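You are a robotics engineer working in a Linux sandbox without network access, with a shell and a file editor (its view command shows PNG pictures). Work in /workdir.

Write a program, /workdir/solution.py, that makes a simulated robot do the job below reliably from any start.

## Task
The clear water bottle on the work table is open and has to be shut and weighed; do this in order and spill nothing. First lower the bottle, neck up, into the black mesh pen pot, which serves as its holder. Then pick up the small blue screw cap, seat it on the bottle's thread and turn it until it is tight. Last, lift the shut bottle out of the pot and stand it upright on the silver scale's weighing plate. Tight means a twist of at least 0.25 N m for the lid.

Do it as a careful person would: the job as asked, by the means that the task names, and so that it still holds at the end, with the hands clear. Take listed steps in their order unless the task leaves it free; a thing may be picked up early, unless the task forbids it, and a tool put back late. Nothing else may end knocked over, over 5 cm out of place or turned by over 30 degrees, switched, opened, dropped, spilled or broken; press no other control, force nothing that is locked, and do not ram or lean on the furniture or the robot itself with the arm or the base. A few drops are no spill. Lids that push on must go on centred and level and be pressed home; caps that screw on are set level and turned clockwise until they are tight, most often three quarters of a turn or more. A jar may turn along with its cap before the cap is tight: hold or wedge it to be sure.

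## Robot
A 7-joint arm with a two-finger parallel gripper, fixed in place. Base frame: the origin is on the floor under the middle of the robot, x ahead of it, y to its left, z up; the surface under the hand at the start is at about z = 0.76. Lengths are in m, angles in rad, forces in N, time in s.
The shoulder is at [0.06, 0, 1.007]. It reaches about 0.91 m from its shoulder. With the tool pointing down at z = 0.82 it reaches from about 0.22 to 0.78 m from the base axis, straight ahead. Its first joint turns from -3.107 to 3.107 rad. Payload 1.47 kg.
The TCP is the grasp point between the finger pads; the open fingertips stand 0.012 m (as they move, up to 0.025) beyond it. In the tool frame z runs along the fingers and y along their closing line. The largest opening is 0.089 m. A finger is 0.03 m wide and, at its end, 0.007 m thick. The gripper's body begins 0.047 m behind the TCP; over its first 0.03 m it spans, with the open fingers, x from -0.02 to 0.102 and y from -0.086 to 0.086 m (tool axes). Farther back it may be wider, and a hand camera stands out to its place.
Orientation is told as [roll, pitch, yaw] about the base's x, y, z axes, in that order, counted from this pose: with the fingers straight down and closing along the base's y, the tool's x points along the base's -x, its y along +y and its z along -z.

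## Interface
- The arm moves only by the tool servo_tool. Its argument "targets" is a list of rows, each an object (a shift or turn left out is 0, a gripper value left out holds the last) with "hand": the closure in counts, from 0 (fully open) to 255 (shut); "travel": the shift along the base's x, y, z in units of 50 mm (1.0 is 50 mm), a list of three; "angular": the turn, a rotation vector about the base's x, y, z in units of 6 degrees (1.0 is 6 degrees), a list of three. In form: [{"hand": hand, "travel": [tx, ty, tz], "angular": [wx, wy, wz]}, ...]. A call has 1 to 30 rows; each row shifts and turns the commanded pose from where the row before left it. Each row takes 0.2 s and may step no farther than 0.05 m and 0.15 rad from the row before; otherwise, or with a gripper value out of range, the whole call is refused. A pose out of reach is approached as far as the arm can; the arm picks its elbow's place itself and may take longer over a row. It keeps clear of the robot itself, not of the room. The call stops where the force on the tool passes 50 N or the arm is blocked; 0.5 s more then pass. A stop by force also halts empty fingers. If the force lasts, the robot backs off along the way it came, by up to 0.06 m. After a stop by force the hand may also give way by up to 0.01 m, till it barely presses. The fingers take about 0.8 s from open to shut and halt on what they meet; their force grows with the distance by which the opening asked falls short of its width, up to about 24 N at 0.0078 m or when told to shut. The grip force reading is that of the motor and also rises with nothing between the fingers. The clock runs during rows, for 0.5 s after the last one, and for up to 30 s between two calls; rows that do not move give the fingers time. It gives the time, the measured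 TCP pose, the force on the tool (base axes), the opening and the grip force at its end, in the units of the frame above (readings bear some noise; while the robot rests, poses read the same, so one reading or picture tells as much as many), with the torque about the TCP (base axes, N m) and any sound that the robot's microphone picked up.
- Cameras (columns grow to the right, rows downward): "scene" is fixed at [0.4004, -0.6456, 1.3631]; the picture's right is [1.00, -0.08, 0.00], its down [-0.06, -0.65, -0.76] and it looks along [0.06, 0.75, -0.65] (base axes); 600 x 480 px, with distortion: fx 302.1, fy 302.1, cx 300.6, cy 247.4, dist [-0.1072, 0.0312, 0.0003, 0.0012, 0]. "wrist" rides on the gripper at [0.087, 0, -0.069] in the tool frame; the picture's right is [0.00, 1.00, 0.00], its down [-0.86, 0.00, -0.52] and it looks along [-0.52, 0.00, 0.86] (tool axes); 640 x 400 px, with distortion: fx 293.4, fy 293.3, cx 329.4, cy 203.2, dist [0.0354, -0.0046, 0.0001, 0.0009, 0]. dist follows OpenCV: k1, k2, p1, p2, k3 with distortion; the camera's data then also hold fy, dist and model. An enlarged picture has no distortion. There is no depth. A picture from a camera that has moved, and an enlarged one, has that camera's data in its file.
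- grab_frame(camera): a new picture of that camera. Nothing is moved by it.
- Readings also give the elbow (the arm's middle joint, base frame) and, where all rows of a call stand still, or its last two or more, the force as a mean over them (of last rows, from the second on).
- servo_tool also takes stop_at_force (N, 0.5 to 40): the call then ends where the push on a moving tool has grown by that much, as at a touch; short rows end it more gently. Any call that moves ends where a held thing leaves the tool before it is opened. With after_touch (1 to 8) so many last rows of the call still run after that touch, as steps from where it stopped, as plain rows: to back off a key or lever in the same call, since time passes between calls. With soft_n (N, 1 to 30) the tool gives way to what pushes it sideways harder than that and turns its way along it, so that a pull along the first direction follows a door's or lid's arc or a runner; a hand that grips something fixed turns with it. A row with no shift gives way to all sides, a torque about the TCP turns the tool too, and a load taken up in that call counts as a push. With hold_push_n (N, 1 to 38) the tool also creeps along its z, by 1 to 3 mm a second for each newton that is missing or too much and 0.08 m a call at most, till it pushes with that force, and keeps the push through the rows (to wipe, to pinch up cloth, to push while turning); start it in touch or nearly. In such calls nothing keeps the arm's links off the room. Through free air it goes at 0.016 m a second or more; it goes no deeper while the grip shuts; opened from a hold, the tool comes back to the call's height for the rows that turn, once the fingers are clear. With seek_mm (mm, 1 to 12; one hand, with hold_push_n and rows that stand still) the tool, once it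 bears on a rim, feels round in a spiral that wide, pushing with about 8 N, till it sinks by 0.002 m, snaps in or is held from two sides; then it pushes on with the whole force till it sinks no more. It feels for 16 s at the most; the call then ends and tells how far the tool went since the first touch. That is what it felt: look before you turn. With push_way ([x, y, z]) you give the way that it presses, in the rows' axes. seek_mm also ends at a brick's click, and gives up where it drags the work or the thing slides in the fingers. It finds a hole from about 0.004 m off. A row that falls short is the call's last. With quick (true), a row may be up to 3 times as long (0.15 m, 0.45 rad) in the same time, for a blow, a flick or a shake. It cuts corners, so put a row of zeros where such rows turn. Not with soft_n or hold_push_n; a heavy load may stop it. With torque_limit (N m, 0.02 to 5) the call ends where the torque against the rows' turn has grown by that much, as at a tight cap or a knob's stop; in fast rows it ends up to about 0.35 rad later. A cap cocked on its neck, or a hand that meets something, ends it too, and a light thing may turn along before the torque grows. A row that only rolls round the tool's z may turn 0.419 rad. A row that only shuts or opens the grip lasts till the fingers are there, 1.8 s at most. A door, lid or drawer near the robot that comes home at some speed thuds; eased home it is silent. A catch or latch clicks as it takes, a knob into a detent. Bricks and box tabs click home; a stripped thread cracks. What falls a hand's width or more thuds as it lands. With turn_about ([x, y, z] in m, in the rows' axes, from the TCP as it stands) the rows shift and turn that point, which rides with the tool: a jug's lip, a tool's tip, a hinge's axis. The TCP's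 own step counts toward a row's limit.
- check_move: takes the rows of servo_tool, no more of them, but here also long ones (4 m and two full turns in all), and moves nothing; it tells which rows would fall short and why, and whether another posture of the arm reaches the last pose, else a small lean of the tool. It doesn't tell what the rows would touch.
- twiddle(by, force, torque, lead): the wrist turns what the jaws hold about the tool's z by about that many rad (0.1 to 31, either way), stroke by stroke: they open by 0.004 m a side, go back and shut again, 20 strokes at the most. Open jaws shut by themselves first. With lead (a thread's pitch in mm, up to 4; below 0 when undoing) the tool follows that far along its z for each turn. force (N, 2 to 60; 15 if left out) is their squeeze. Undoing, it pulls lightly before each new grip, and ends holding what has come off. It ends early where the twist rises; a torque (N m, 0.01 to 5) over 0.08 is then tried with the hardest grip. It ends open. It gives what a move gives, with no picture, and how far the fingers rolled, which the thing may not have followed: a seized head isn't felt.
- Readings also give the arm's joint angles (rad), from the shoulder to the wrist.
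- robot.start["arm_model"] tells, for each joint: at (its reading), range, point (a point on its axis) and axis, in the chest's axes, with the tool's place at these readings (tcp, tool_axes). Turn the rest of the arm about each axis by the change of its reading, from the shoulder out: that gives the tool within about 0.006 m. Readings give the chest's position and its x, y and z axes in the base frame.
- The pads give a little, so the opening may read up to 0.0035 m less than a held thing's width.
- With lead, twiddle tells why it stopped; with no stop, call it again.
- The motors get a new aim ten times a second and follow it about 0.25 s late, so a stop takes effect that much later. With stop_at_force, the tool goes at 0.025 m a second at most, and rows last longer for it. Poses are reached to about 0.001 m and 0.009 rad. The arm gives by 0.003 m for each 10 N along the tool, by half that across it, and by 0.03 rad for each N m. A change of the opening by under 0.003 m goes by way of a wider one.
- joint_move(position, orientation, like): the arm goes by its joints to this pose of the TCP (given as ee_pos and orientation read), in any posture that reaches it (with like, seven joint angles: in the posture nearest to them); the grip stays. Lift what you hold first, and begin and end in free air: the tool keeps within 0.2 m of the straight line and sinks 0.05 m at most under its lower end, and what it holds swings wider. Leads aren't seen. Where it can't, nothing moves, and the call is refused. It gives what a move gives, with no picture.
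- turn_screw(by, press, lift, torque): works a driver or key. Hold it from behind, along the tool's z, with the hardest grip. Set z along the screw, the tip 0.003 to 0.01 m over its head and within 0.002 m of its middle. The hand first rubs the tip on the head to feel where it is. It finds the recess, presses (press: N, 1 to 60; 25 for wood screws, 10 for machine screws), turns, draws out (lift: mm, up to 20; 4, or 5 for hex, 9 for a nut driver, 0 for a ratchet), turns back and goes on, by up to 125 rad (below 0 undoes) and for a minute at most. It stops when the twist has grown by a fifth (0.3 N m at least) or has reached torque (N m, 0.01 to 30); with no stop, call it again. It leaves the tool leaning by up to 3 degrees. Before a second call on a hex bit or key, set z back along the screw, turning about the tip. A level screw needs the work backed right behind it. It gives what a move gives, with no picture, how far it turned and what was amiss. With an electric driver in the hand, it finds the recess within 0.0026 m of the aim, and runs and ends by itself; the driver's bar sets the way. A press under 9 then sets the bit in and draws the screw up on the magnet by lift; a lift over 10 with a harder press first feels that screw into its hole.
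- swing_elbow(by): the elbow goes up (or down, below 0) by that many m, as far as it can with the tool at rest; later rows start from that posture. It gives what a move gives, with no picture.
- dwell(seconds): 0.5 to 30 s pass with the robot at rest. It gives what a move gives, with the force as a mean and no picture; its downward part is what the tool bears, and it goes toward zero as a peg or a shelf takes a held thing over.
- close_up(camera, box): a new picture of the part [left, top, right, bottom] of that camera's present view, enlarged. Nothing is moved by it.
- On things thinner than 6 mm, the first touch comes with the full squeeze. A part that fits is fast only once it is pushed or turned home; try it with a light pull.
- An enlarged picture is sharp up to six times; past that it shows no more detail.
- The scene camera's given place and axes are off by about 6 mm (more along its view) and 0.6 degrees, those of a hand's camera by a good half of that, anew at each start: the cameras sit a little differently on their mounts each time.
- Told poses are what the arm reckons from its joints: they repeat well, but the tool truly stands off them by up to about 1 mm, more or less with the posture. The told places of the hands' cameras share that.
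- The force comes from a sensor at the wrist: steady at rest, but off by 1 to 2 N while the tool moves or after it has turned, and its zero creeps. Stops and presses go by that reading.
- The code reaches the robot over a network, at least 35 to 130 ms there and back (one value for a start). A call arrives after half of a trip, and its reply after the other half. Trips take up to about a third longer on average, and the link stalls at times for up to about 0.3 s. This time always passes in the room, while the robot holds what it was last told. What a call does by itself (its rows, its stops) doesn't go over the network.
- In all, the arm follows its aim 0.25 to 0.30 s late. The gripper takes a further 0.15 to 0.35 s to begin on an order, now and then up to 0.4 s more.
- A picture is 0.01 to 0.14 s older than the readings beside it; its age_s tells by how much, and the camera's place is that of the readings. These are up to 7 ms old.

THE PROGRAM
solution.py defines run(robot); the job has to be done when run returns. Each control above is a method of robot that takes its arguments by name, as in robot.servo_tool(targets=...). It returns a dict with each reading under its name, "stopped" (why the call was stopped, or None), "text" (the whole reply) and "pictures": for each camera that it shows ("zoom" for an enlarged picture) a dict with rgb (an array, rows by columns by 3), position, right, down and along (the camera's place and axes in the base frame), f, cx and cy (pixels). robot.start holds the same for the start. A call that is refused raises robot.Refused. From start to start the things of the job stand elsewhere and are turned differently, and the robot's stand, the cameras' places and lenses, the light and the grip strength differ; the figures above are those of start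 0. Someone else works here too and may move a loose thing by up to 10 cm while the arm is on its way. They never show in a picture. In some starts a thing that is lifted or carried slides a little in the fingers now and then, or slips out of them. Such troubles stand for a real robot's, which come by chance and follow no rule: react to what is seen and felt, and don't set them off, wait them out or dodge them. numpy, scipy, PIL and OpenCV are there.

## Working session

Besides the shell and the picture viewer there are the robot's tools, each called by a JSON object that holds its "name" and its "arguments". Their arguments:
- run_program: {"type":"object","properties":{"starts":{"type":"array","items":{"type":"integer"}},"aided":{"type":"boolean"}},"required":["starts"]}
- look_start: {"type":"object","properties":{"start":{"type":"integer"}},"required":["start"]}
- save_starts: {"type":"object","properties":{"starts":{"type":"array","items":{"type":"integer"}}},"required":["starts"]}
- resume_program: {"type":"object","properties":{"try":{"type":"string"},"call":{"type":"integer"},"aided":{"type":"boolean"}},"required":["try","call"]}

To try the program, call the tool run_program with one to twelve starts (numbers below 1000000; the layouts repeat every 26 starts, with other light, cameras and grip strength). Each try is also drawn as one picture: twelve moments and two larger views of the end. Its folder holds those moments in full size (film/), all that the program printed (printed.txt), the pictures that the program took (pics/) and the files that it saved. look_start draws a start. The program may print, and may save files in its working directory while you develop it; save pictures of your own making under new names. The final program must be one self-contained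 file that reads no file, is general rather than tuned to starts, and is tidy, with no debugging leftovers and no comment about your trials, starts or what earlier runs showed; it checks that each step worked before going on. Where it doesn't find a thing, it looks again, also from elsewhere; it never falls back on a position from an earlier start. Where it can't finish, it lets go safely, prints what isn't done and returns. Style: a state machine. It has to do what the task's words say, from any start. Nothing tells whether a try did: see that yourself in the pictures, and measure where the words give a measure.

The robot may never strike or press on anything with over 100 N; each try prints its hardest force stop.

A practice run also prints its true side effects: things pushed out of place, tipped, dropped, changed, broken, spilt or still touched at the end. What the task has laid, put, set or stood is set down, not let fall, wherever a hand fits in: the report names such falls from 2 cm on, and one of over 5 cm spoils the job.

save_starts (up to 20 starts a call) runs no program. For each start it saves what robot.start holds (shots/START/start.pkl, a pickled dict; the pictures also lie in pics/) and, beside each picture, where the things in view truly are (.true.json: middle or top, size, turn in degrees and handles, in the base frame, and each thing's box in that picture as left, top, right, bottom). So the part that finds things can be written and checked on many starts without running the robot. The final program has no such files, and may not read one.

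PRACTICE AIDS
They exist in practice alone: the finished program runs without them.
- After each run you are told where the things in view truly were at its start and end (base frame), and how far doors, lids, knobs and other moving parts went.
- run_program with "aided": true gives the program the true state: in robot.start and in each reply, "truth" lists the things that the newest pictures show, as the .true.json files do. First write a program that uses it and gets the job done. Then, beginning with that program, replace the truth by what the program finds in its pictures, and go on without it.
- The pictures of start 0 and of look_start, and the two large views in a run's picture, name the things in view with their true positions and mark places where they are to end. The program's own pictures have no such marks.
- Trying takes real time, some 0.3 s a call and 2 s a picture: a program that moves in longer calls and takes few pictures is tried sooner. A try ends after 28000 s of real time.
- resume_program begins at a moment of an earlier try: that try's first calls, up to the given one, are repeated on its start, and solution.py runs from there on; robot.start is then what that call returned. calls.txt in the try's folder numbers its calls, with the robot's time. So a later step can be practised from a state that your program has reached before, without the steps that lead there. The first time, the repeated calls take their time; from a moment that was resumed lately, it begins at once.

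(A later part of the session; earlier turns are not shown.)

View /workdir/v/a2.png

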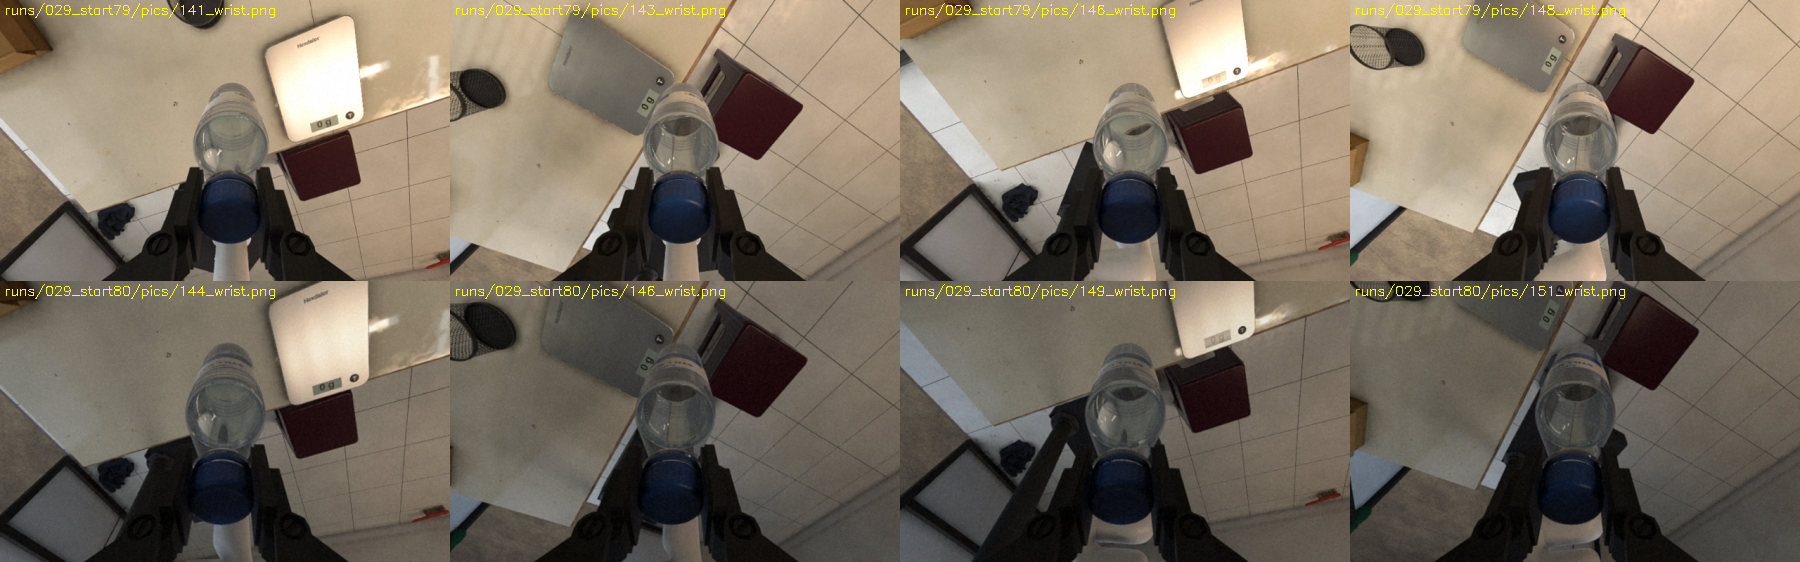

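```bash
cd /workdir && ls && wc -l final.py dev.py && sed -n 1,420p final.py
```

```text
c1.py
data.py
dev.py
e1.py
e10.py
e11.py
e2.py
e3.py
e4.py
e5.py
e6.py
e7.py
e8.py
e9.py
final.py
kin.py
lg.sh
lib.py
mont.py
mounts.pkl
obs.pkl
pic.py
pics
runs
see.py
shots
show.py
solution.py
start0
summ.py
summ2.py
t1.py
t2.py
t3.py
t4.py
t5.py
t6.py
t7.py
t8.py
t9.py
v
  988 final.py
   44 dev.py
 1032 total
"""Stand the open water bottle in the pen pot, screw its cap on, and put it on the scale.

The job is a state machine (class Job). The things are found in the pictures by their
build, and measured closely with the wrist camera right before the hand goes for them.
Every contact is made under a force guard and checked by height, opening or load.
"""

from collections import Counter, defaultdict, namedtuple

import cv2
import numpy as np
from scipy.optimize import least_squares
from scipy.spatial.transform import Rotation

UP = np.array([0.0, 0.0, 1.0])
FLAT = np.array([1.0, 1.0, 0.0])

# The robot (m, rad).
SHOULDER = np.array([0.06, 0.0, 1.007])
WRIST_BACK, WRIST_ASIDE = 0.247, 0.076      # the wrist joint, seen from the TCP
WRIST_RANGE = (0.14, 0.630)                 # its usable distance from the shoulder
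FINGERTIP = 0.025                           # beyond the TCP, with the fingers nearly shut
FINGER_HALF_WIDTH = 0.015
TOOL_AT_ZERO = np.diag([-1.0, 1.0, -1.0])
HAND_BALLS = np.array([                     # x, y, z and radius, in the tool frame
    [0.087, 0, -0.07, 0.025], [-0.05, 0, -0.10, 0.03], [0, 0.06, -0.04, 0.026],
    [0, -0.06, -0.04, 0.026], [0, 0.033, 0.005, 0.018], [0, -0.033, 0.005, 0.018],
    [0, 0, -0.10, 0.055], [0, 0, -0.17, 0.045], [0, 0, -0.25, 0.05]])
NECK_WIDTHS, CAP_WIDTHS = (0.022, 0.036), (0.028, 0.035)       # openings that tell of a hold
OPEN, AROUND, LOOSE, ON_TOP, SHUT = 0, 100, 130, 188, 255      # closures, in counts

# The things (m): heights above the foot of each, and what they stand on.
TABLE = 0.76
POT_FLOOR = TABLE + 0.004
PAN = TABLE + 0.018
POT_RIM = TABLE + 0.098
POT_RADIUS = 0.041
NECK_GRIP = 0.189                           # where the fingertips take the bottle
LIP = 0.213
CAP_SEATED = 0.2066                         # the cap's lower edge, set on the thread
CAP_TOP = 0.2165                            # its top, screwed down
THREAD_LEAD = 0.003 / (2 * np.pi)           # per rad
CLEAR = TABLE + 0.27                        # the empty hand passes over everything
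CARRY = POT_RIM + 0.025                     # the foot of a carried bottle

SNUG, TIGHT = 0.09, 0.29                    # N m; the latter has a margin over the 0.25 asked for
LIGHT_PUSH, HARD_PUSH = 14.0, 44.5          # N on the cap, to keep the bottle from turning along


class Setback(Exception):
    """A step did not work out; the job takes stock and tries again."""


class Slip(Setback):
    """The robot stopped because what it held has left the fingers."""


# ---------------------------------------------------------------- geometry

def turn(vector):
    return Rotation.from_rotvec(vector).as_matrix()


def turn_between(first, second):
    return Rotation.from_matrix(second @ first.T).as_rotvec()


def level(angle):
    return np.array([np.cos(angle), np.sin(angle), 0.0])


def azimuth(point):
    return np.arctan2(point[1] - SHOULDER[1], point[0] - SHOULDER[0])


def gap(first, second):
    return np.linalg.norm((first - second) * FLAT)


def at_height(point, z):
    return np.array([point[0], point[1], z])


def tool_axes(heading, lean):
    """The fingers point down, leaning toward the heading; the camera is on that side."""
    x = np.cos(lean) * level(heading) + np.sin(lean) * UP
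    z = np.sin(lean) * level(heading) - np.cos(lean) * UP
    return np.column_stack([x, np.cross(z, x), z])


def placing(tool_point, target, axes):
    """The pose with these axes that brings a point of the tool frame to the target."""
    return target - axes @ tool_point, axes


def in_reach(position, axes):
    z = axes[:, 2]
    wrist = position - WRIST_BACK * z - SHOULDER
    along = wrist @ z
    across = np.linalg.norm(wrist - along * z)
    return WRIST_RANGE[0] < np.hypot(along, across - WRIST_ASIDE) < WRIST_RANGE[1]


def least_lean(targets, ahead=FINGERTIP, swivel=0.0):
    """The least lean at which the point that far ahead of the TCP reaches all targets."""
    for lean in np.radians(np.arange(0, 61, 2)):
        if all(in_reach(*placing(ahead * UP, target, tool_axes(azimuth(target) + swivel, lean)))
               for target in targets):
            return lean
    raise Setback("a thing is out of reach")


def pointing(target, distance):
    """A pose whose fingers point at the target from that far, clear of all things."""
    distance = max(distance, CLEAR - target[2])
    axes = tool_axes(azimuth(target), least_lean([target], distance))
    position = target - distance * axes[:, 2]
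    return at_height(position, max(position[2], CLEAR)), axes


def room_beside_pot(position, axes, pot):
    centres = position + HAND_BALLS[:, :3] @ axes.T
    return (np.linalg.norm((centres - pot) * FLAT, axis=1) - HAND_BALLS[:, 3]).min() - POT_RADIUS


# ---------------------------------------------------------------- pictures

class View:
    """A picture, split into lightness and two hues, with the camera that took it."""

    def __init__(self, picture, mount=np.zeros(6)):
        self.told_position = np.array(picture["position"], float)
        self.told_axes = np.array([picture[key] for key in ("right", "down", "along")], float)
        self.focal = np.array([picture["f"], picture.get("fy", picture["f"])], float)
        self.middle = np.array([picture["cx"], picture["cy"]], float)
        self.lens = picture.get("dist")
        self.remount(mount)
        red, green, blue = np.log(np.asarray(picture["rgb"], np.float32) + 12).transpose(2, 0, 1)
        self.size = np.array(red.shape[::-1])
        self.light, self.blue, self.green = (
            image - np.median(image) for image in ((red + green + blue) / 3, blue - red, green - red))

    def remount(self, mount):
        """Correct the told camera by a shift and a turn in its own axes."""
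        self.position = self.told_position + mount[:3] @ self.told_axes
        self.axes = turn(mount[3:]) @ self.told_axes

    def local(self, points):
        return (points - self.position) @ self.axes.T

    def project(self, points):
        local = self.local(points)
        depth = np.maximum(local[..., 2], 1e-3)
        x, y = (np.clip(local[..., k] / depth, -1.6, 1.6) for k in (0, 1))
        if self.lens is not None:
            k1, k2, p1, p2, k3 = self.lens
            r2 = x * x + y * y
            gain = 1 + r2 * (k1 + r2 * (k2 + r2 * k3))
            x, y = (x * gain + 2 * p1 * x * y + p2 * (r2 + 2 * x * x),
                    y * gain + 2 * p2 * x * y + p1 * (r2 + 2 * y * y))
        return np.stack([x, y], -1) * self.focal + self.middle

    def shows(self, points):
        pixels = self.project(points)
        return np.all((pixels > 4) & (pixels < self.size - 5), -1)


def sample(image, pixels):
    return cv2.remap(image, pixels.astype(np.float32), None, cv2.INTER_LINEAR,
                     borderMode=cv2.BORDER_REPLICATE)


def blurred(image, sigma):
    return cv2.GaussianBlur(image, (0, 0), sigma)


class Plan:
    """A view laid out on level planes over a place; level circles are round there."""

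    STEP = 0.002

    def __init__(self, view, place, reach):
        self.view, self.base = view, place[2]
        ticks = np.arange(-reach, reach, self.STEP)
        self.xy = np.dstack(np.meshgrid(ticks, ticks)) + place[:2]

    def points(self, height):
        return np.dstack([self.xy, np.full(self.xy.shape[:2], self.base + height)])

    def lay(self, image, height):
        return sample(image, self.view.project(self.points(height)))

    def band(self, laid, inner, outer):
        """The mean over a ring round each point."""
        n = int(outer / self.STEP) + 1
        radius = np.hypot(*np.mgrid[-n:n + 1, -n:n + 1]) * self.STEP
        inside = np.minimum(outer - radius, radius - inner if inner else 1)
        kernel = np.clip(inside / self.STEP + 0.5, 0, 1).astype(np.float32)
        return cv2.filter2D(laid, -1, kernel / kernel.sum(), borderType=cv2.BORDER_REPLICATE)

    def contrast(self, image, height, ring, *others):
        """By how much one ring round each point stands out from all the others."""
        laid = self.lay(image, height)
        rest = np.max([self.band(laid, *other) for other in others], axis=0)
        return np.maximum(self.band(laid, *ring) - rest, 0)

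    def peaks(self, score, height, count=3):
        score = score * self.view.shows(self.points(height))
        top = (score >= cv2.dilate(score, np.ones((15, 15)))) & (score > 0)
        values, places = score[top], self.xy[top]
        return [(values[k], at_height(places[k], self.base)) for k in np.argsort(-values)[:count]]


def spot_cap(plan):
    """A small, deep blue disc."""
    blue = np.clip(plan.view.blue, 0.2, 1.0)
    return plan.peaks(plan.contrast(blue, 0.010, (0, 0.014), (0.022, 0.032)), 0.010)


def spot_bottle(plan):
    """A hollow blue ring, with the streaky neck above it and the greyish water below."""
    view = plan.view
    ring = plan.contrast(np.clip(view.blue, 0, 0.7), 0.199, (0.0125, 0.0165), (0.019, 0.023), (0, 0.008))
    water = plan.contrast(np.clip(view.blue, -0.1, 0.25), 0.138, (0, 0.028), (0.035, 0.045))
    streaks = np.minimum(np.abs(view.light - blurred(view.light, 1.5)), 0.1)
    neck = plan.contrast(streaks, 0.207, (0.008, 0.016), (0.020, 0.028))
    return plan.peaks(np.cbrt(ring * water * neck), 0.199)


def spot_shut_bottle(plan):
    """The cap's blue disc, at the height of the bottle's top."""
    blue = np.clip(plan.view.blue, 0.2, 1.0)
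    return plan.peaks(plan.contrast(blue, 0.208, (0, 0.014), (0.023, 0.030)), 0.208)


def spot_pot(plan):
    """A dark floor with a dark rim above it."""
    dark = np.clip(-plan.view.light, 0, 1.0)
    floor = plan.contrast(dark, 0.004, (0, 0.034), (0.046, 0.056))
    rim = plan.contrast(dark, 0.096, (0.037, 0.041), (0.044, 0.048))
    return plan.peaks(np.sqrt(floor * rim), 0.05)


def spot_scale(plan):
    """A smooth plate with a greenish display and a dark button; gives the middle of its pan."""
    light = blurred(plan.lay(plan.view.light, 0), 1.0)
    green = blurred(plan.lay(plan.view.green, 0), 2.0)
    greenish = plan.contrast(np.minimum(plan.view.green, 0.25), 0, (0, 0.012), (0.032, 0.040))
    angle, slide = (grid.reshape(-1, 1, 1) for grid in
                    np.meshgrid(np.radians(np.arange(0, 360, 4)), np.linspace(-0.02, 0.02, 9)))
    across = np.concatenate([np.cos(angle), np.sin(angle)], -1)
    along = across[..., ::-1] * [-1, 1]
    panel = -0.104
    row, column = np.linspace(-0.06, 0.06, 7), np.linspace(-0.105, 0.07, 7)
    sides = ((0.084, column, 1, 0), (-0.084, column, 1, 0), (row, 0.091, 0, 1), (row, -0.127, 0, 1))
    cos, sin = (f(np.arange(8) * np.pi / 4) for f in (np.cos, np.sin))

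    def best_fit(seed):
        pans = seed[:2] + slide * across - panel * along

        def at(image, x, y):
            x, y = (np.reshape(c, (-1, 1)) for c in np.broadcast_arrays(x, y))
            return sample(image, (pans + x * across + y * along - plan.xy[0, 0]) / plan.STEP)

        def step(x, y, dx, dy):
            profile = [at(light, x + k * dx, y + k * dy) for k in (-0.006, -0.002, 0.002, 0.006)]
            return np.minimum(np.ptp(profile, axis=0), 0.2).mean(1)

        display = (at(green, [-0.022, 0, 0.022], panel).min(1)
                   - at(green, [-0.02, 0.02, -0.05, -0.07, 0.074], [-0.08, -0.08, panel, -0.1, -0.09]).max(1))
        outline = np.mean([step(x, y, dx, dy) - step(x, y, dy, dx) for x, y, dx, dy in sides], axis=0)
        clutter = np.abs(np.diff(at(light, row[:, None], row).reshape(-1, 7, 7), 2)).mean((1, 2))
        button = (np.median(at(light, 0.055 + 0.015 * cos, panel + 0.015 * sin), axis=1)
                  - at(light, 0.055 + 0.006 * cos, panel + 0.006 * sin).mean(1))
        cues = np.clip([display + 0.02, outline - clutter, button + 0.05], 0, [[0.1], [1], [0.3]])
        score = np.cbrt(cues.prod(0))
        return score.max(), at_height(pans[score.argmax(), 0], plan.base)

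    fits = [best_fit(seed) for _, seed in plan.peaks(greenish, 0, 40)]
    return sorted(fits, key=lambda fit: -fit[0])[:3]


# A kind of thing: its finder, the score that is sure, the height of its foot on the
# table, the level circles (radius, height) whose hull is its outline in a picture, and the
# side on which that outline is clear (1: toward the camera, -1: away from it, 0: all round).
Kind = namedtuple("Kind", "name spot sure_score base circles side")
BOTTLE = Kind("bottle", spot_bottle, 0.045, TABLE, ((0.0156, 0.1982), (0.0158, 0.1987)), 1)
SHUT_BOTTLE = Kind("shut bottle", spot_shut_bottle, 0.3, TABLE, ((0.0157, 0.1983), (0.0151, 0.2135)), -1)
CAP = Kind("cap", spot_cap, 0.45, TABLE, ((0.0159, 0.0), (0.0151, 0.0105)), 0)
POT = Kind("pot", spot_pot, 0.48, TABLE, ((0.0397, 0.0), (0.0409, 0.096)), -1)
SCALE = Kind("scale", spot_scale, 0.10, PAN, ((0.1, 0.0),), 0)

CIRCLE = np.array([level(angle) for angle in np.radians(np.arange(0, 360, 1.5))])
OUTWARD = CIRCLE[::4, :2]


def middle_of(kind, foot):
    return foot + UP * np.mean([height for _, height in kind.circles])


def trace(view, kind, guess, slack):
    """Fit the outline of a thing to the edges in an enlarged view.

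    Returns the place of its foot, and the share of the outline that lies on an edge.
    The height of the foot is held to that of the guess within about the slack.
    """
    image = blurred(np.clip(-view.light, -0.2, 1.2) if kind.name == POT.name else np.clip(view.blue, 0, 1.2), 1.0)
    model = np.concatenate([CIRCLE * radius + UP * height for radius, height in kind.circles])
    foot = guess
    for width in (0.0025, 0.0015, 0.001, 0.0007):
        pixels = view.project(foot + model)
        outermost = (pixels @ OUTWARD.T).argmax(0)
        ray = view.position - middle_of(kind, foot)
        clear = kind.side * CIRCLE[outermost % len(CIRCLE)] @ ray > -0.13 * ray[2]
        used = clear & view.shows(foot + model[outermost])
        if used.sum() < 20:
            return foot, 0.0
        points, normals, starts = model[outermost[used]], OUTWARD[used], pixels[outermost[used]]
        scale = view.focal[0] / view.local(middle_of(kind, foot))[2]
        steps = np.arange(-int(width * scale) - 3, int(width * scale) + 4)
        profile = sample(image, starts[:, None] + steps[:, None] * normals[:, None])
        drop = cv2.blur(profile[:, :-4] - profile[:, 4:], (3, 1))
        edges = starts + steps[2 + drop.argmax(1), None] * normals
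        weight = np.clip(drop.max(1) / 0.3, 0, 1)

        def misses(place):
            return ((view.project(place + points) - edges) * normals).sum(1) / scale

        def costs(place):
            return np.append(np.arctan(misses(place) / 0.0004) * weight, (place[2] - guess[2]) / slack)

        foot = least_squares(costs, foot, x_scale=0.001).x
    return foot, np.mean((np.abs(misses(foot)) < 0.0005) & (weight > 0.25))


class Eyes:
    """The wrist camera, with the correction of its mount."""

    def __init__(self, robot):
        self.robot = robot
        self.mount = np.zeros(6)
        self.calibrated = False
        self.last_zoom = None

    def look(self):
        return View(self.robot.grab_frame(camera="wrist")["pictures"]["wrist"], self.mount)

    def spot(self, view, kind, near, reach=0.2):
        """The likeliest places of a thing, each with its score as a share of a sure one."""
        return [(score / kind.sure_score, foot) for score, foot in kind.spot(Plan(view, near, reach))]

    def refine(self, view, kind, guess, slack):
        """Enlarge the thing and trace it; None if its outline isn't there."""
        middle = middle_of(kind, guess)
        radius = 2.0 * max(radius for radius, _ in kind.circles)
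        half = np.clip(view.focal[0] * radius / view.local(middle)[2], 34, 190) * np.array([1.6, 1])
        corner = np.clip(view.project(middle) - half, 0, view.size - 2 * half)
        box = [int(value) for value in (*corner, *(corner + 2 * half))]
        self.last_zoom = View(self.robot.close_up(camera="wrist", box=box)["pictures"]["zoom"], self.mount)
        foot, share = trace(self.last_zoom, kind, guess, slack)
        return foot if share > 0.6 and abs(foot[2] - guess[2]) < 0.012 else None

    def measure(self, kind, near):
        """The foot of the thing, if it stands within about 0.15 m of that place, else None."""
        view = self.look()
        if kind is SCALE:
            return next((foot for score, foot in self.spot(view, kind, near, 0.28) if score > 1), None)
        for score, guess in self.spot(view, kind, near):
            foot = self.refine(view, kind, guess, 0.0007 if self.calibrated else 0.004) if score > 0.5 else None
            if foot is not None:
                return foot
        return None

    def calibrate(self, sightings):
        """Find the mount that makes all (view, point) sightings of the bottle's ring agree."""
        seen = [(view, view.local(point)) for view, point in sightings]
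        first = at_height(sightings[0][1], middle_of(BOTTLE, UP * TABLE)[2])

        def costs(values):
            mount, shift = values[:6], values[6:]
            rows = [mount / np.repeat([0.003, 0.005], 3), [shift[2] / 0.0007]]
            for view, local in seen:
                view.remount(mount)
                miss, ray = view.local(first + shift) - local, local / np.linalg.norm(local)
                rows += [np.cross(miss, ray) / 0.0003, [miss @ ray / 0.001]]
            return np.concatenate(rows)

        fit = least_squares(costs, np.zeros(9), x_scale=0.001)
        if np.abs(fit.fun).max() > 4:
            raise Setback("the looks at the bottle don't agree")
        self.mount, self.calibrated = fit.x[:6], True


# ---------------------------------------------------------------- motion

def eased(count):
    u = np.linspace(0, 1, count + 1)[1:]
    return 0.4 * u + 0.6 * u * u * (3 - 2 * u)


def row_count(distance, angle, speed, spin):
    return int(max(2, np.ceil(distance / speed / 0.2), np.ceil(angle / spin / 0.2)))


class Arm:
    """Moves the tool to absolute poses, keeping track of the commanded one."""

    def __init__(self, robot):
        self.robot = robot
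        self.reading = robot.start
        self.position, self.axes = self.measured()

    def measured(self):
        axes = Rotation.from_euler("xyz", self.reading["orientation"]).as_matrix() @ TOOL_AT_ZERO
        return np.array(self.reading["ee_pos"], float), axes

    def point(self, tool_point):
        position, axes = self.measured()
        return position + axes @ tool_point
```

```bash
cd /workdir && sed -n 420,720p final.py
```

```text
    def follow(self, poses, hand=None, **guards):
        """Go through the poses. True if one of the guards ended the move."""
        for first in range(0, len(poses), 30):
            rows, start = [], self.position
            for position, axes in poses[first:first + 30]:
                rows.append({"travel": ((position - self.position) / 0.05).tolist(),
                             "angular": (np.degrees(turn_between(self.axes, axes)) / 6).tolist(),
                             **({} if hand is None else {"hand": hand})})
                self.position, self.axes = position, axes
            self.reading = self.robot.servo_tool(targets=rows, **guards)
            why = self.reading["stopped"]
            if not why:
                if "out of reach" in self.reading["text"]:
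                    self.position, self.axes = self.measured()
                    raise Setback("a pose is out of reach")
                continue
            if "line" in why:
                way = (self.position - start) / np.linalg.norm(self.position - start)
                self.position = start + way * ((self.measured()[0] - start) @ way)
            else:
                self.position, self.axes = self.measured()
            if guards and "asked" in why:
                return True
            raise (Slip if "left the tool" in why else Setback)(why)
        return False

    def leg(self, start, end, speed, spin, pivot):
        """Poses that take a point of the tool frame along a straight line."""
        first, last = (position + axes @ pivot for position, axes in (start, end))
        twist = turn_between(start[1], end[1])
        count = row_count(np.linalg.norm(end[0] - start[0]), np.linalg.norm(twist), speed, spin)
        return [placing(pivot, first + k * (last - first), turn(k * twist) @ start[1]) for k in eased(count)]

    def line(self, position, axes=None, speed=0.1, spin=0.5, pivot=np.zeros(3), **options):
        end = position, self.axes if axes is None else axes
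        return self.follow(self.leg((self.position, self.axes), end, speed, spin, pivot), **options)

    def shift(self, by, **options):
        return self.line(self.position + by, **options)

    def swing(self, position, axes, speed=0.16, hand=None):
        """Go round the base to a pose in free air, and make sure of being there."""
        def polar(position, axes):
            angle = azimuth(position)
            twist = turn_between(tool_axes(0, 0), turn(-angle * UP) @ axes)
            return np.array([gap(position, SHOULDER), angle, position[2], *twist])

        start, end = polar(self.position, self.axes), polar(position, axes)
        change = end - start
        distance = np.linalg.norm(change[:3] * [1, max(start[0], end[0]), 1])
        count = row_count(distance, abs(change[1]) + np.linalg.norm(change[3:]), speed, 0.55)
        poses = [(at_height(SHOULDER + radius * level(angle), z), turn(angle * UP) @ turn(twist) @ tool_axes(0, 0))
                 for radius, angle, z, *twist in start + eased(count)[:, None] * change]
        self.follow(poses, hand)
        for _ in range(3):
            if self.is_at(position, axes):
                return
            self.position, self.axes = self.measured()
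            self.line(position, axes)
        raise Setback("the arm does not reach its pose")

    def is_at(self, position, axes):
        now = self.measured()
        return np.linalg.norm(now[0] - position) < 0.006 and np.linalg.norm(turn_between(now[1], axes)) < 0.03

    def repose(self, position, axes):
        """Go by the joints to a pose, into the plain posture with the elbow up. False if refused."""
        angles = Rotation.from_matrix(axes @ TOOL_AT_ZERO).as_euler("xyz")
        try:
            self.reading = self.robot.joint_move(position=position.tolist(), orientation=angles.tolist(),
                                                 like=[float(azimuth(position)), -0.5, 0, 1.8, 0, 1.2, 0])
        except self.robot.Refused:
            return False
        self.position, self.axes = (position, axes) if self.is_at(position, axes) else self.measured()
        return True

    def rise(self, z=CLEAR, **options):
        """Go up to that height at least, drawing in as far as the arm's reach demands."""
        position = at_height(self.position, max(z, self.position[2]))
        while not in_reach(position, self.axes) and gap(position, SHOULDER) > 0.4:
            position = position - 0.005 * level(azimuth(position))
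        if options or self.position[2] < z:
            self.line(position, **options)

    def hand(self, closure):
        """Set the fingers; returns their opening."""
        self.follow([(self.position, self.axes)], closure)
        return self.reading["opening"]

    def push(self):
        """The upward force on the tool, at rest."""
        self.reading = self.robot.dwell(seconds=0.5)
        return self.reading["contact_force"][2]

    def lower(self, depth, force=3.0):
        """Go down by that much at most. True if something was touched."""
        return self.shift(-depth * UP, speed=0.05, stop_at_force=force)


# ---------------------------------------------------------------- the job

class Job:
    """The state machine. Each state is a method that returns the name of the next one."""

    STEPS = ("the bottle is not in the pot", "the cap is not on its thread", "the cap is not run down",
             "the cap is not tight", "the bottle is not on the scale")
    MOST_VISITS = 6

    def __init__(self, robot):
        self.robot = robot
        self.arm, self.eyes = Arm(robot), Eyes(robot)
        self.done = 0               # how many of the STEPS are behind
        self.places = {}            # the foot of each thing, where it was last seen
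        self.not_at = defaultdict(list)     # where each was looked for in vain
        self.held = None            # the name of the thing in the hand
        self.held_foot = None       # its foot, in the tool frame
        self.lean = 0.0             # the lean of the tool that keeps it upright
        self.home = None            # the pose in which it was taken
        self.empty_push = 0.0       # the force reading just before it was taken
        self.cap_seen = None        # the held cap's foot as the camera sees it, in the tool frame
        self.cap_place = None       # the cap's lower edge, as it was set on the thread
        self.turned = 0.0           # how far it has been turned since
        self.visits = Counter()

    def run(self):
        state = "survey"
        while state != "end":
            self.visits[state] += 1
            if self.visits[state] > self.MOST_VISITS * (3 if state in ("survey", "recover") else 1):
                break
            try:
                state = getattr(self, state)()
            except (Setback, self.robot.Refused) as setback:
                print(f"{state}: {setback}")
                state = "recover"
        self.finish()

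    def finish(self):
        try:
            self.let_go()
        except (Setback, self.robot.Refused) as setback:
            print(f"could not get clear: {setback}")
        if self.done < len(self.STEPS):
            print("Not done: " + "; ".join(self.STEPS[self.done:]) + ".")
        else:
            print("Done: the bottle is shut tight and stands on the scale.")

    # -- finding things

    def bottle_kind(self):
        return SHUT_BOTTLE if self.done > 1 else BOTTLE

    def wanted(self):
        """The things whose places the rest of the job needs from a survey."""
        return {0: (BOTTLE, POT, CAP, SCALE), 1: (CAP,), 4: (SHUT_BOTTLE, SCALE)}.get(self.done, ())

    def note(self, view, kinds, best):
        for kind in kinds:
            for score, foot in self.eyes.spot(view, kind, at_height(SHOULDER, kind.base), 0.96):
                ruled_out = score < 1 and any(gap(foot, place) < 0.03 for place in self.not_at[kind.name])
                if score > best.get(kind.name, (0.6, None))[0] and not ruled_out:
                    best[kind.name] = score, foot

    def survey(self):
        """Look over the table from above, from one place after another, till all is seen."""
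        kinds, best = self.wanted(), {}
        hints = list(self.places.values())
        if not hints:
            rough = {}
            for picture in self.robot.start["pictures"].values():
                self.note(View(picture), (POT, CAP, SCALE), rough)
            hints = [foot for score, foot in rough.values() if score > 1] or [self.arm.position]
        middle = np.clip(np.mean([azimuth(hint) for hint in hints]), -1.0, 1.4)
        posed = False
        for radius, z, lean in ((0.38, 1.28, 0.62), (0.46, 1.22, 0.9), (0.36, 1.18, 0.3)):
            for aside in (0, 0.35, -0.35, -0.7, 0.7):
                heading = np.clip(middle + aside, -1.3, 1.7)
                pose = at_height(SHOULDER + radius * level(heading), z), tool_axes(heading, lean)
                posed = posed or self.arm.repose(*pose)
                if not self.arm.is_at(*pose):
                    self.arm.swing(*pose)
                self.note(self.eyes.look(), kinds, best)
                sure = all(score > 1 for score, _ in best.values())
                if len(best) == len(kinds) and (aside == 0.7 or aside and sure):
                    self.places.update({name: foot for name, (_, foot) in best.items()})
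                    return self.next_step()
        missing = [kind.name for kind in kinds if kind.name not in best]
        raise Setback("not found: " + ", ".join(missing))

    def next_step(self):
        if not self.eyes.calibrated:
            return "calibrate"
        return ("take_bottle", "take_cap", "run_down", "tighten", "take_shut_bottle", "check")[self.done]

    def find(self, kind, poses_for):
        """Measure a thing from the poses that its last place suggests, following it if it has moved."""
        for _ in range(4):
            last = self.places[kind.name]
            for pose in filter(lambda pose: in_reach(*pose), poses_for(last)):
                self.arm.swing(*pose, speed=0.12 if self.held else 0.16)
                foot = self.eyes.measure(kind, last)
                if foot is not None:
                    break
            else:
                self.not_at[kind.name].append(last)
                raise Setback(f"the {kind.name} is not where it was")
            foot = self.places[kind.name] = at_height(foot, last[2])
            if gap(foot, last) < 0.015:
                return foot
        raise Setback(f"the {kind.name} does not keep its place")

    def inspect(self, kind):
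        """Find a thing from close by, with the empty hand."""
        def poses_for(foot):
            for distance, roll in ((0.13, 0), (0.22, 0.7), (0.22, -0.7)):
                position, axes = pointing(middle_of(kind, foot), distance)
                yield position, axes @ turn(roll * UP)
        return self.find(kind, poses_for)

    def beside(self, kind):
        """Find a thing past the carried bottle."""
        def poses_for(foot):
            radius = gap(foot, SHOULDER)
            side = 1 if azimuth(self.arm.position) > azimuth(foot) else -1
            for aside, inward, higher in ((0.12, 0, 0), (-0.12, 0, 0), (0.12, 0.08, 0.1), (-0.12, 0.08, 0.1)):
                if kind is SCALE:
                    aside, inward, higher = 1.4 * aside, inward + 0.04, higher + 0.05
                heading = azimuth(foot) + side * aside / radius
                yield self.holding_at(at_height(SHOULDER + (radius - inward) * level(heading), CARRY + higher))
        return self.find(kind, poses_for)

    def calibrate(self):
        """Look at the bottle's ring from several sides to learn how the camera sits on the hand."""
        foot, sightings = self.inspect(BOTTLE), []
        for distance, roll in ((0.21, 0), (0.11, -1.4), (0.11, 1.4), (0.11, 0)):
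            position, axes = pointing(middle_of(BOTTLE, foot), distance)
            self.arm.swing(position, axes @ turn(roll * UP))
            seen = self.eyes.measure(BOTTLE, foot)
            if seen is not None:
                sightings.append((self.eyes.last_zoom, middle_of(BOTTLE, seen)))
        if len(sightings) < 3:
            raise Setback("the bottle's ring is not seen well")
        self.eyes.calibrate(sightings)
        return self.next_step()

    # -- holding things

    def holding_at(self, foot, swivel=0.0, extra_lean=0.0):
        """The pose that has the held thing's foot at that place."""
        return placing(self.held_foot, foot, tool_axes(azimuth(foot) + swivel, self.lean + extra_lean))

    def take(self, name, foot, lean, widths):
        """Shut the fingers on a thing and check its width."""
        self.empty_push = self.arm.push()
        self.held, self.lean, self.home = name, lean, (self.arm.position, self.arm.axes)
        position, axes = self.arm.measured()
        self.held_foot = axes.T @ (foot - position)
        if not widths[0] < self.arm.hand(SHUT) < widths[1]:
            self.release()
            raise Setback(f"the {name} is not between the fingers")

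    def release(self):
        self.arm.hand(AROUND)
        self.held = None
        self.arm.rise(self.arm.position[2] + 0.04, speed=0.06)
        self.arm.rise(hand=OPEN)

    def bears_bottle(self):
        return self.arm.push() < self.empty_push - 2.0

    def set_down(self, z):
        """Lower the held thing till it rests, on a surface at about that height or above it.

        Returns by how much its foot is higher than that.
        """
        height = self.arm.point(self.held_foot)[2] - z
        for _ in range(5):
            touched = self.arm.lower(height + 0.008)
            before, height = height, self.arm.point(self.held_foot)[2] - z
            if not touched or height < 0.003 or before - height < 0.001:
                break
        return height

    def let_go(self):
        """Put what is held back where it was taken, and get clear."""
        if self.held and self.arm.reading["opening"] > 0.02 and self.home:
            position, axes = self.home
            rest = (position + axes @ self.held_foot)[2]
            if gap(self.arm.position, position) > 0.01:
                self.arm.rise(position[2] + (0.25 if self.held == CAP.name else CARRY - rest))
                self.arm.swing(at_height(position, self.arm.position[2]), axes, speed=0.12)
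            self.set_down(rest)
        if self.held or self.arm.reading["opening"] < 0.08:
            self.release()
        self.arm.rise(CLEAR + 0.05)

    def recover(self):
        self.let_go()
        return "survey" if self.wanted() else self.next_step()
```

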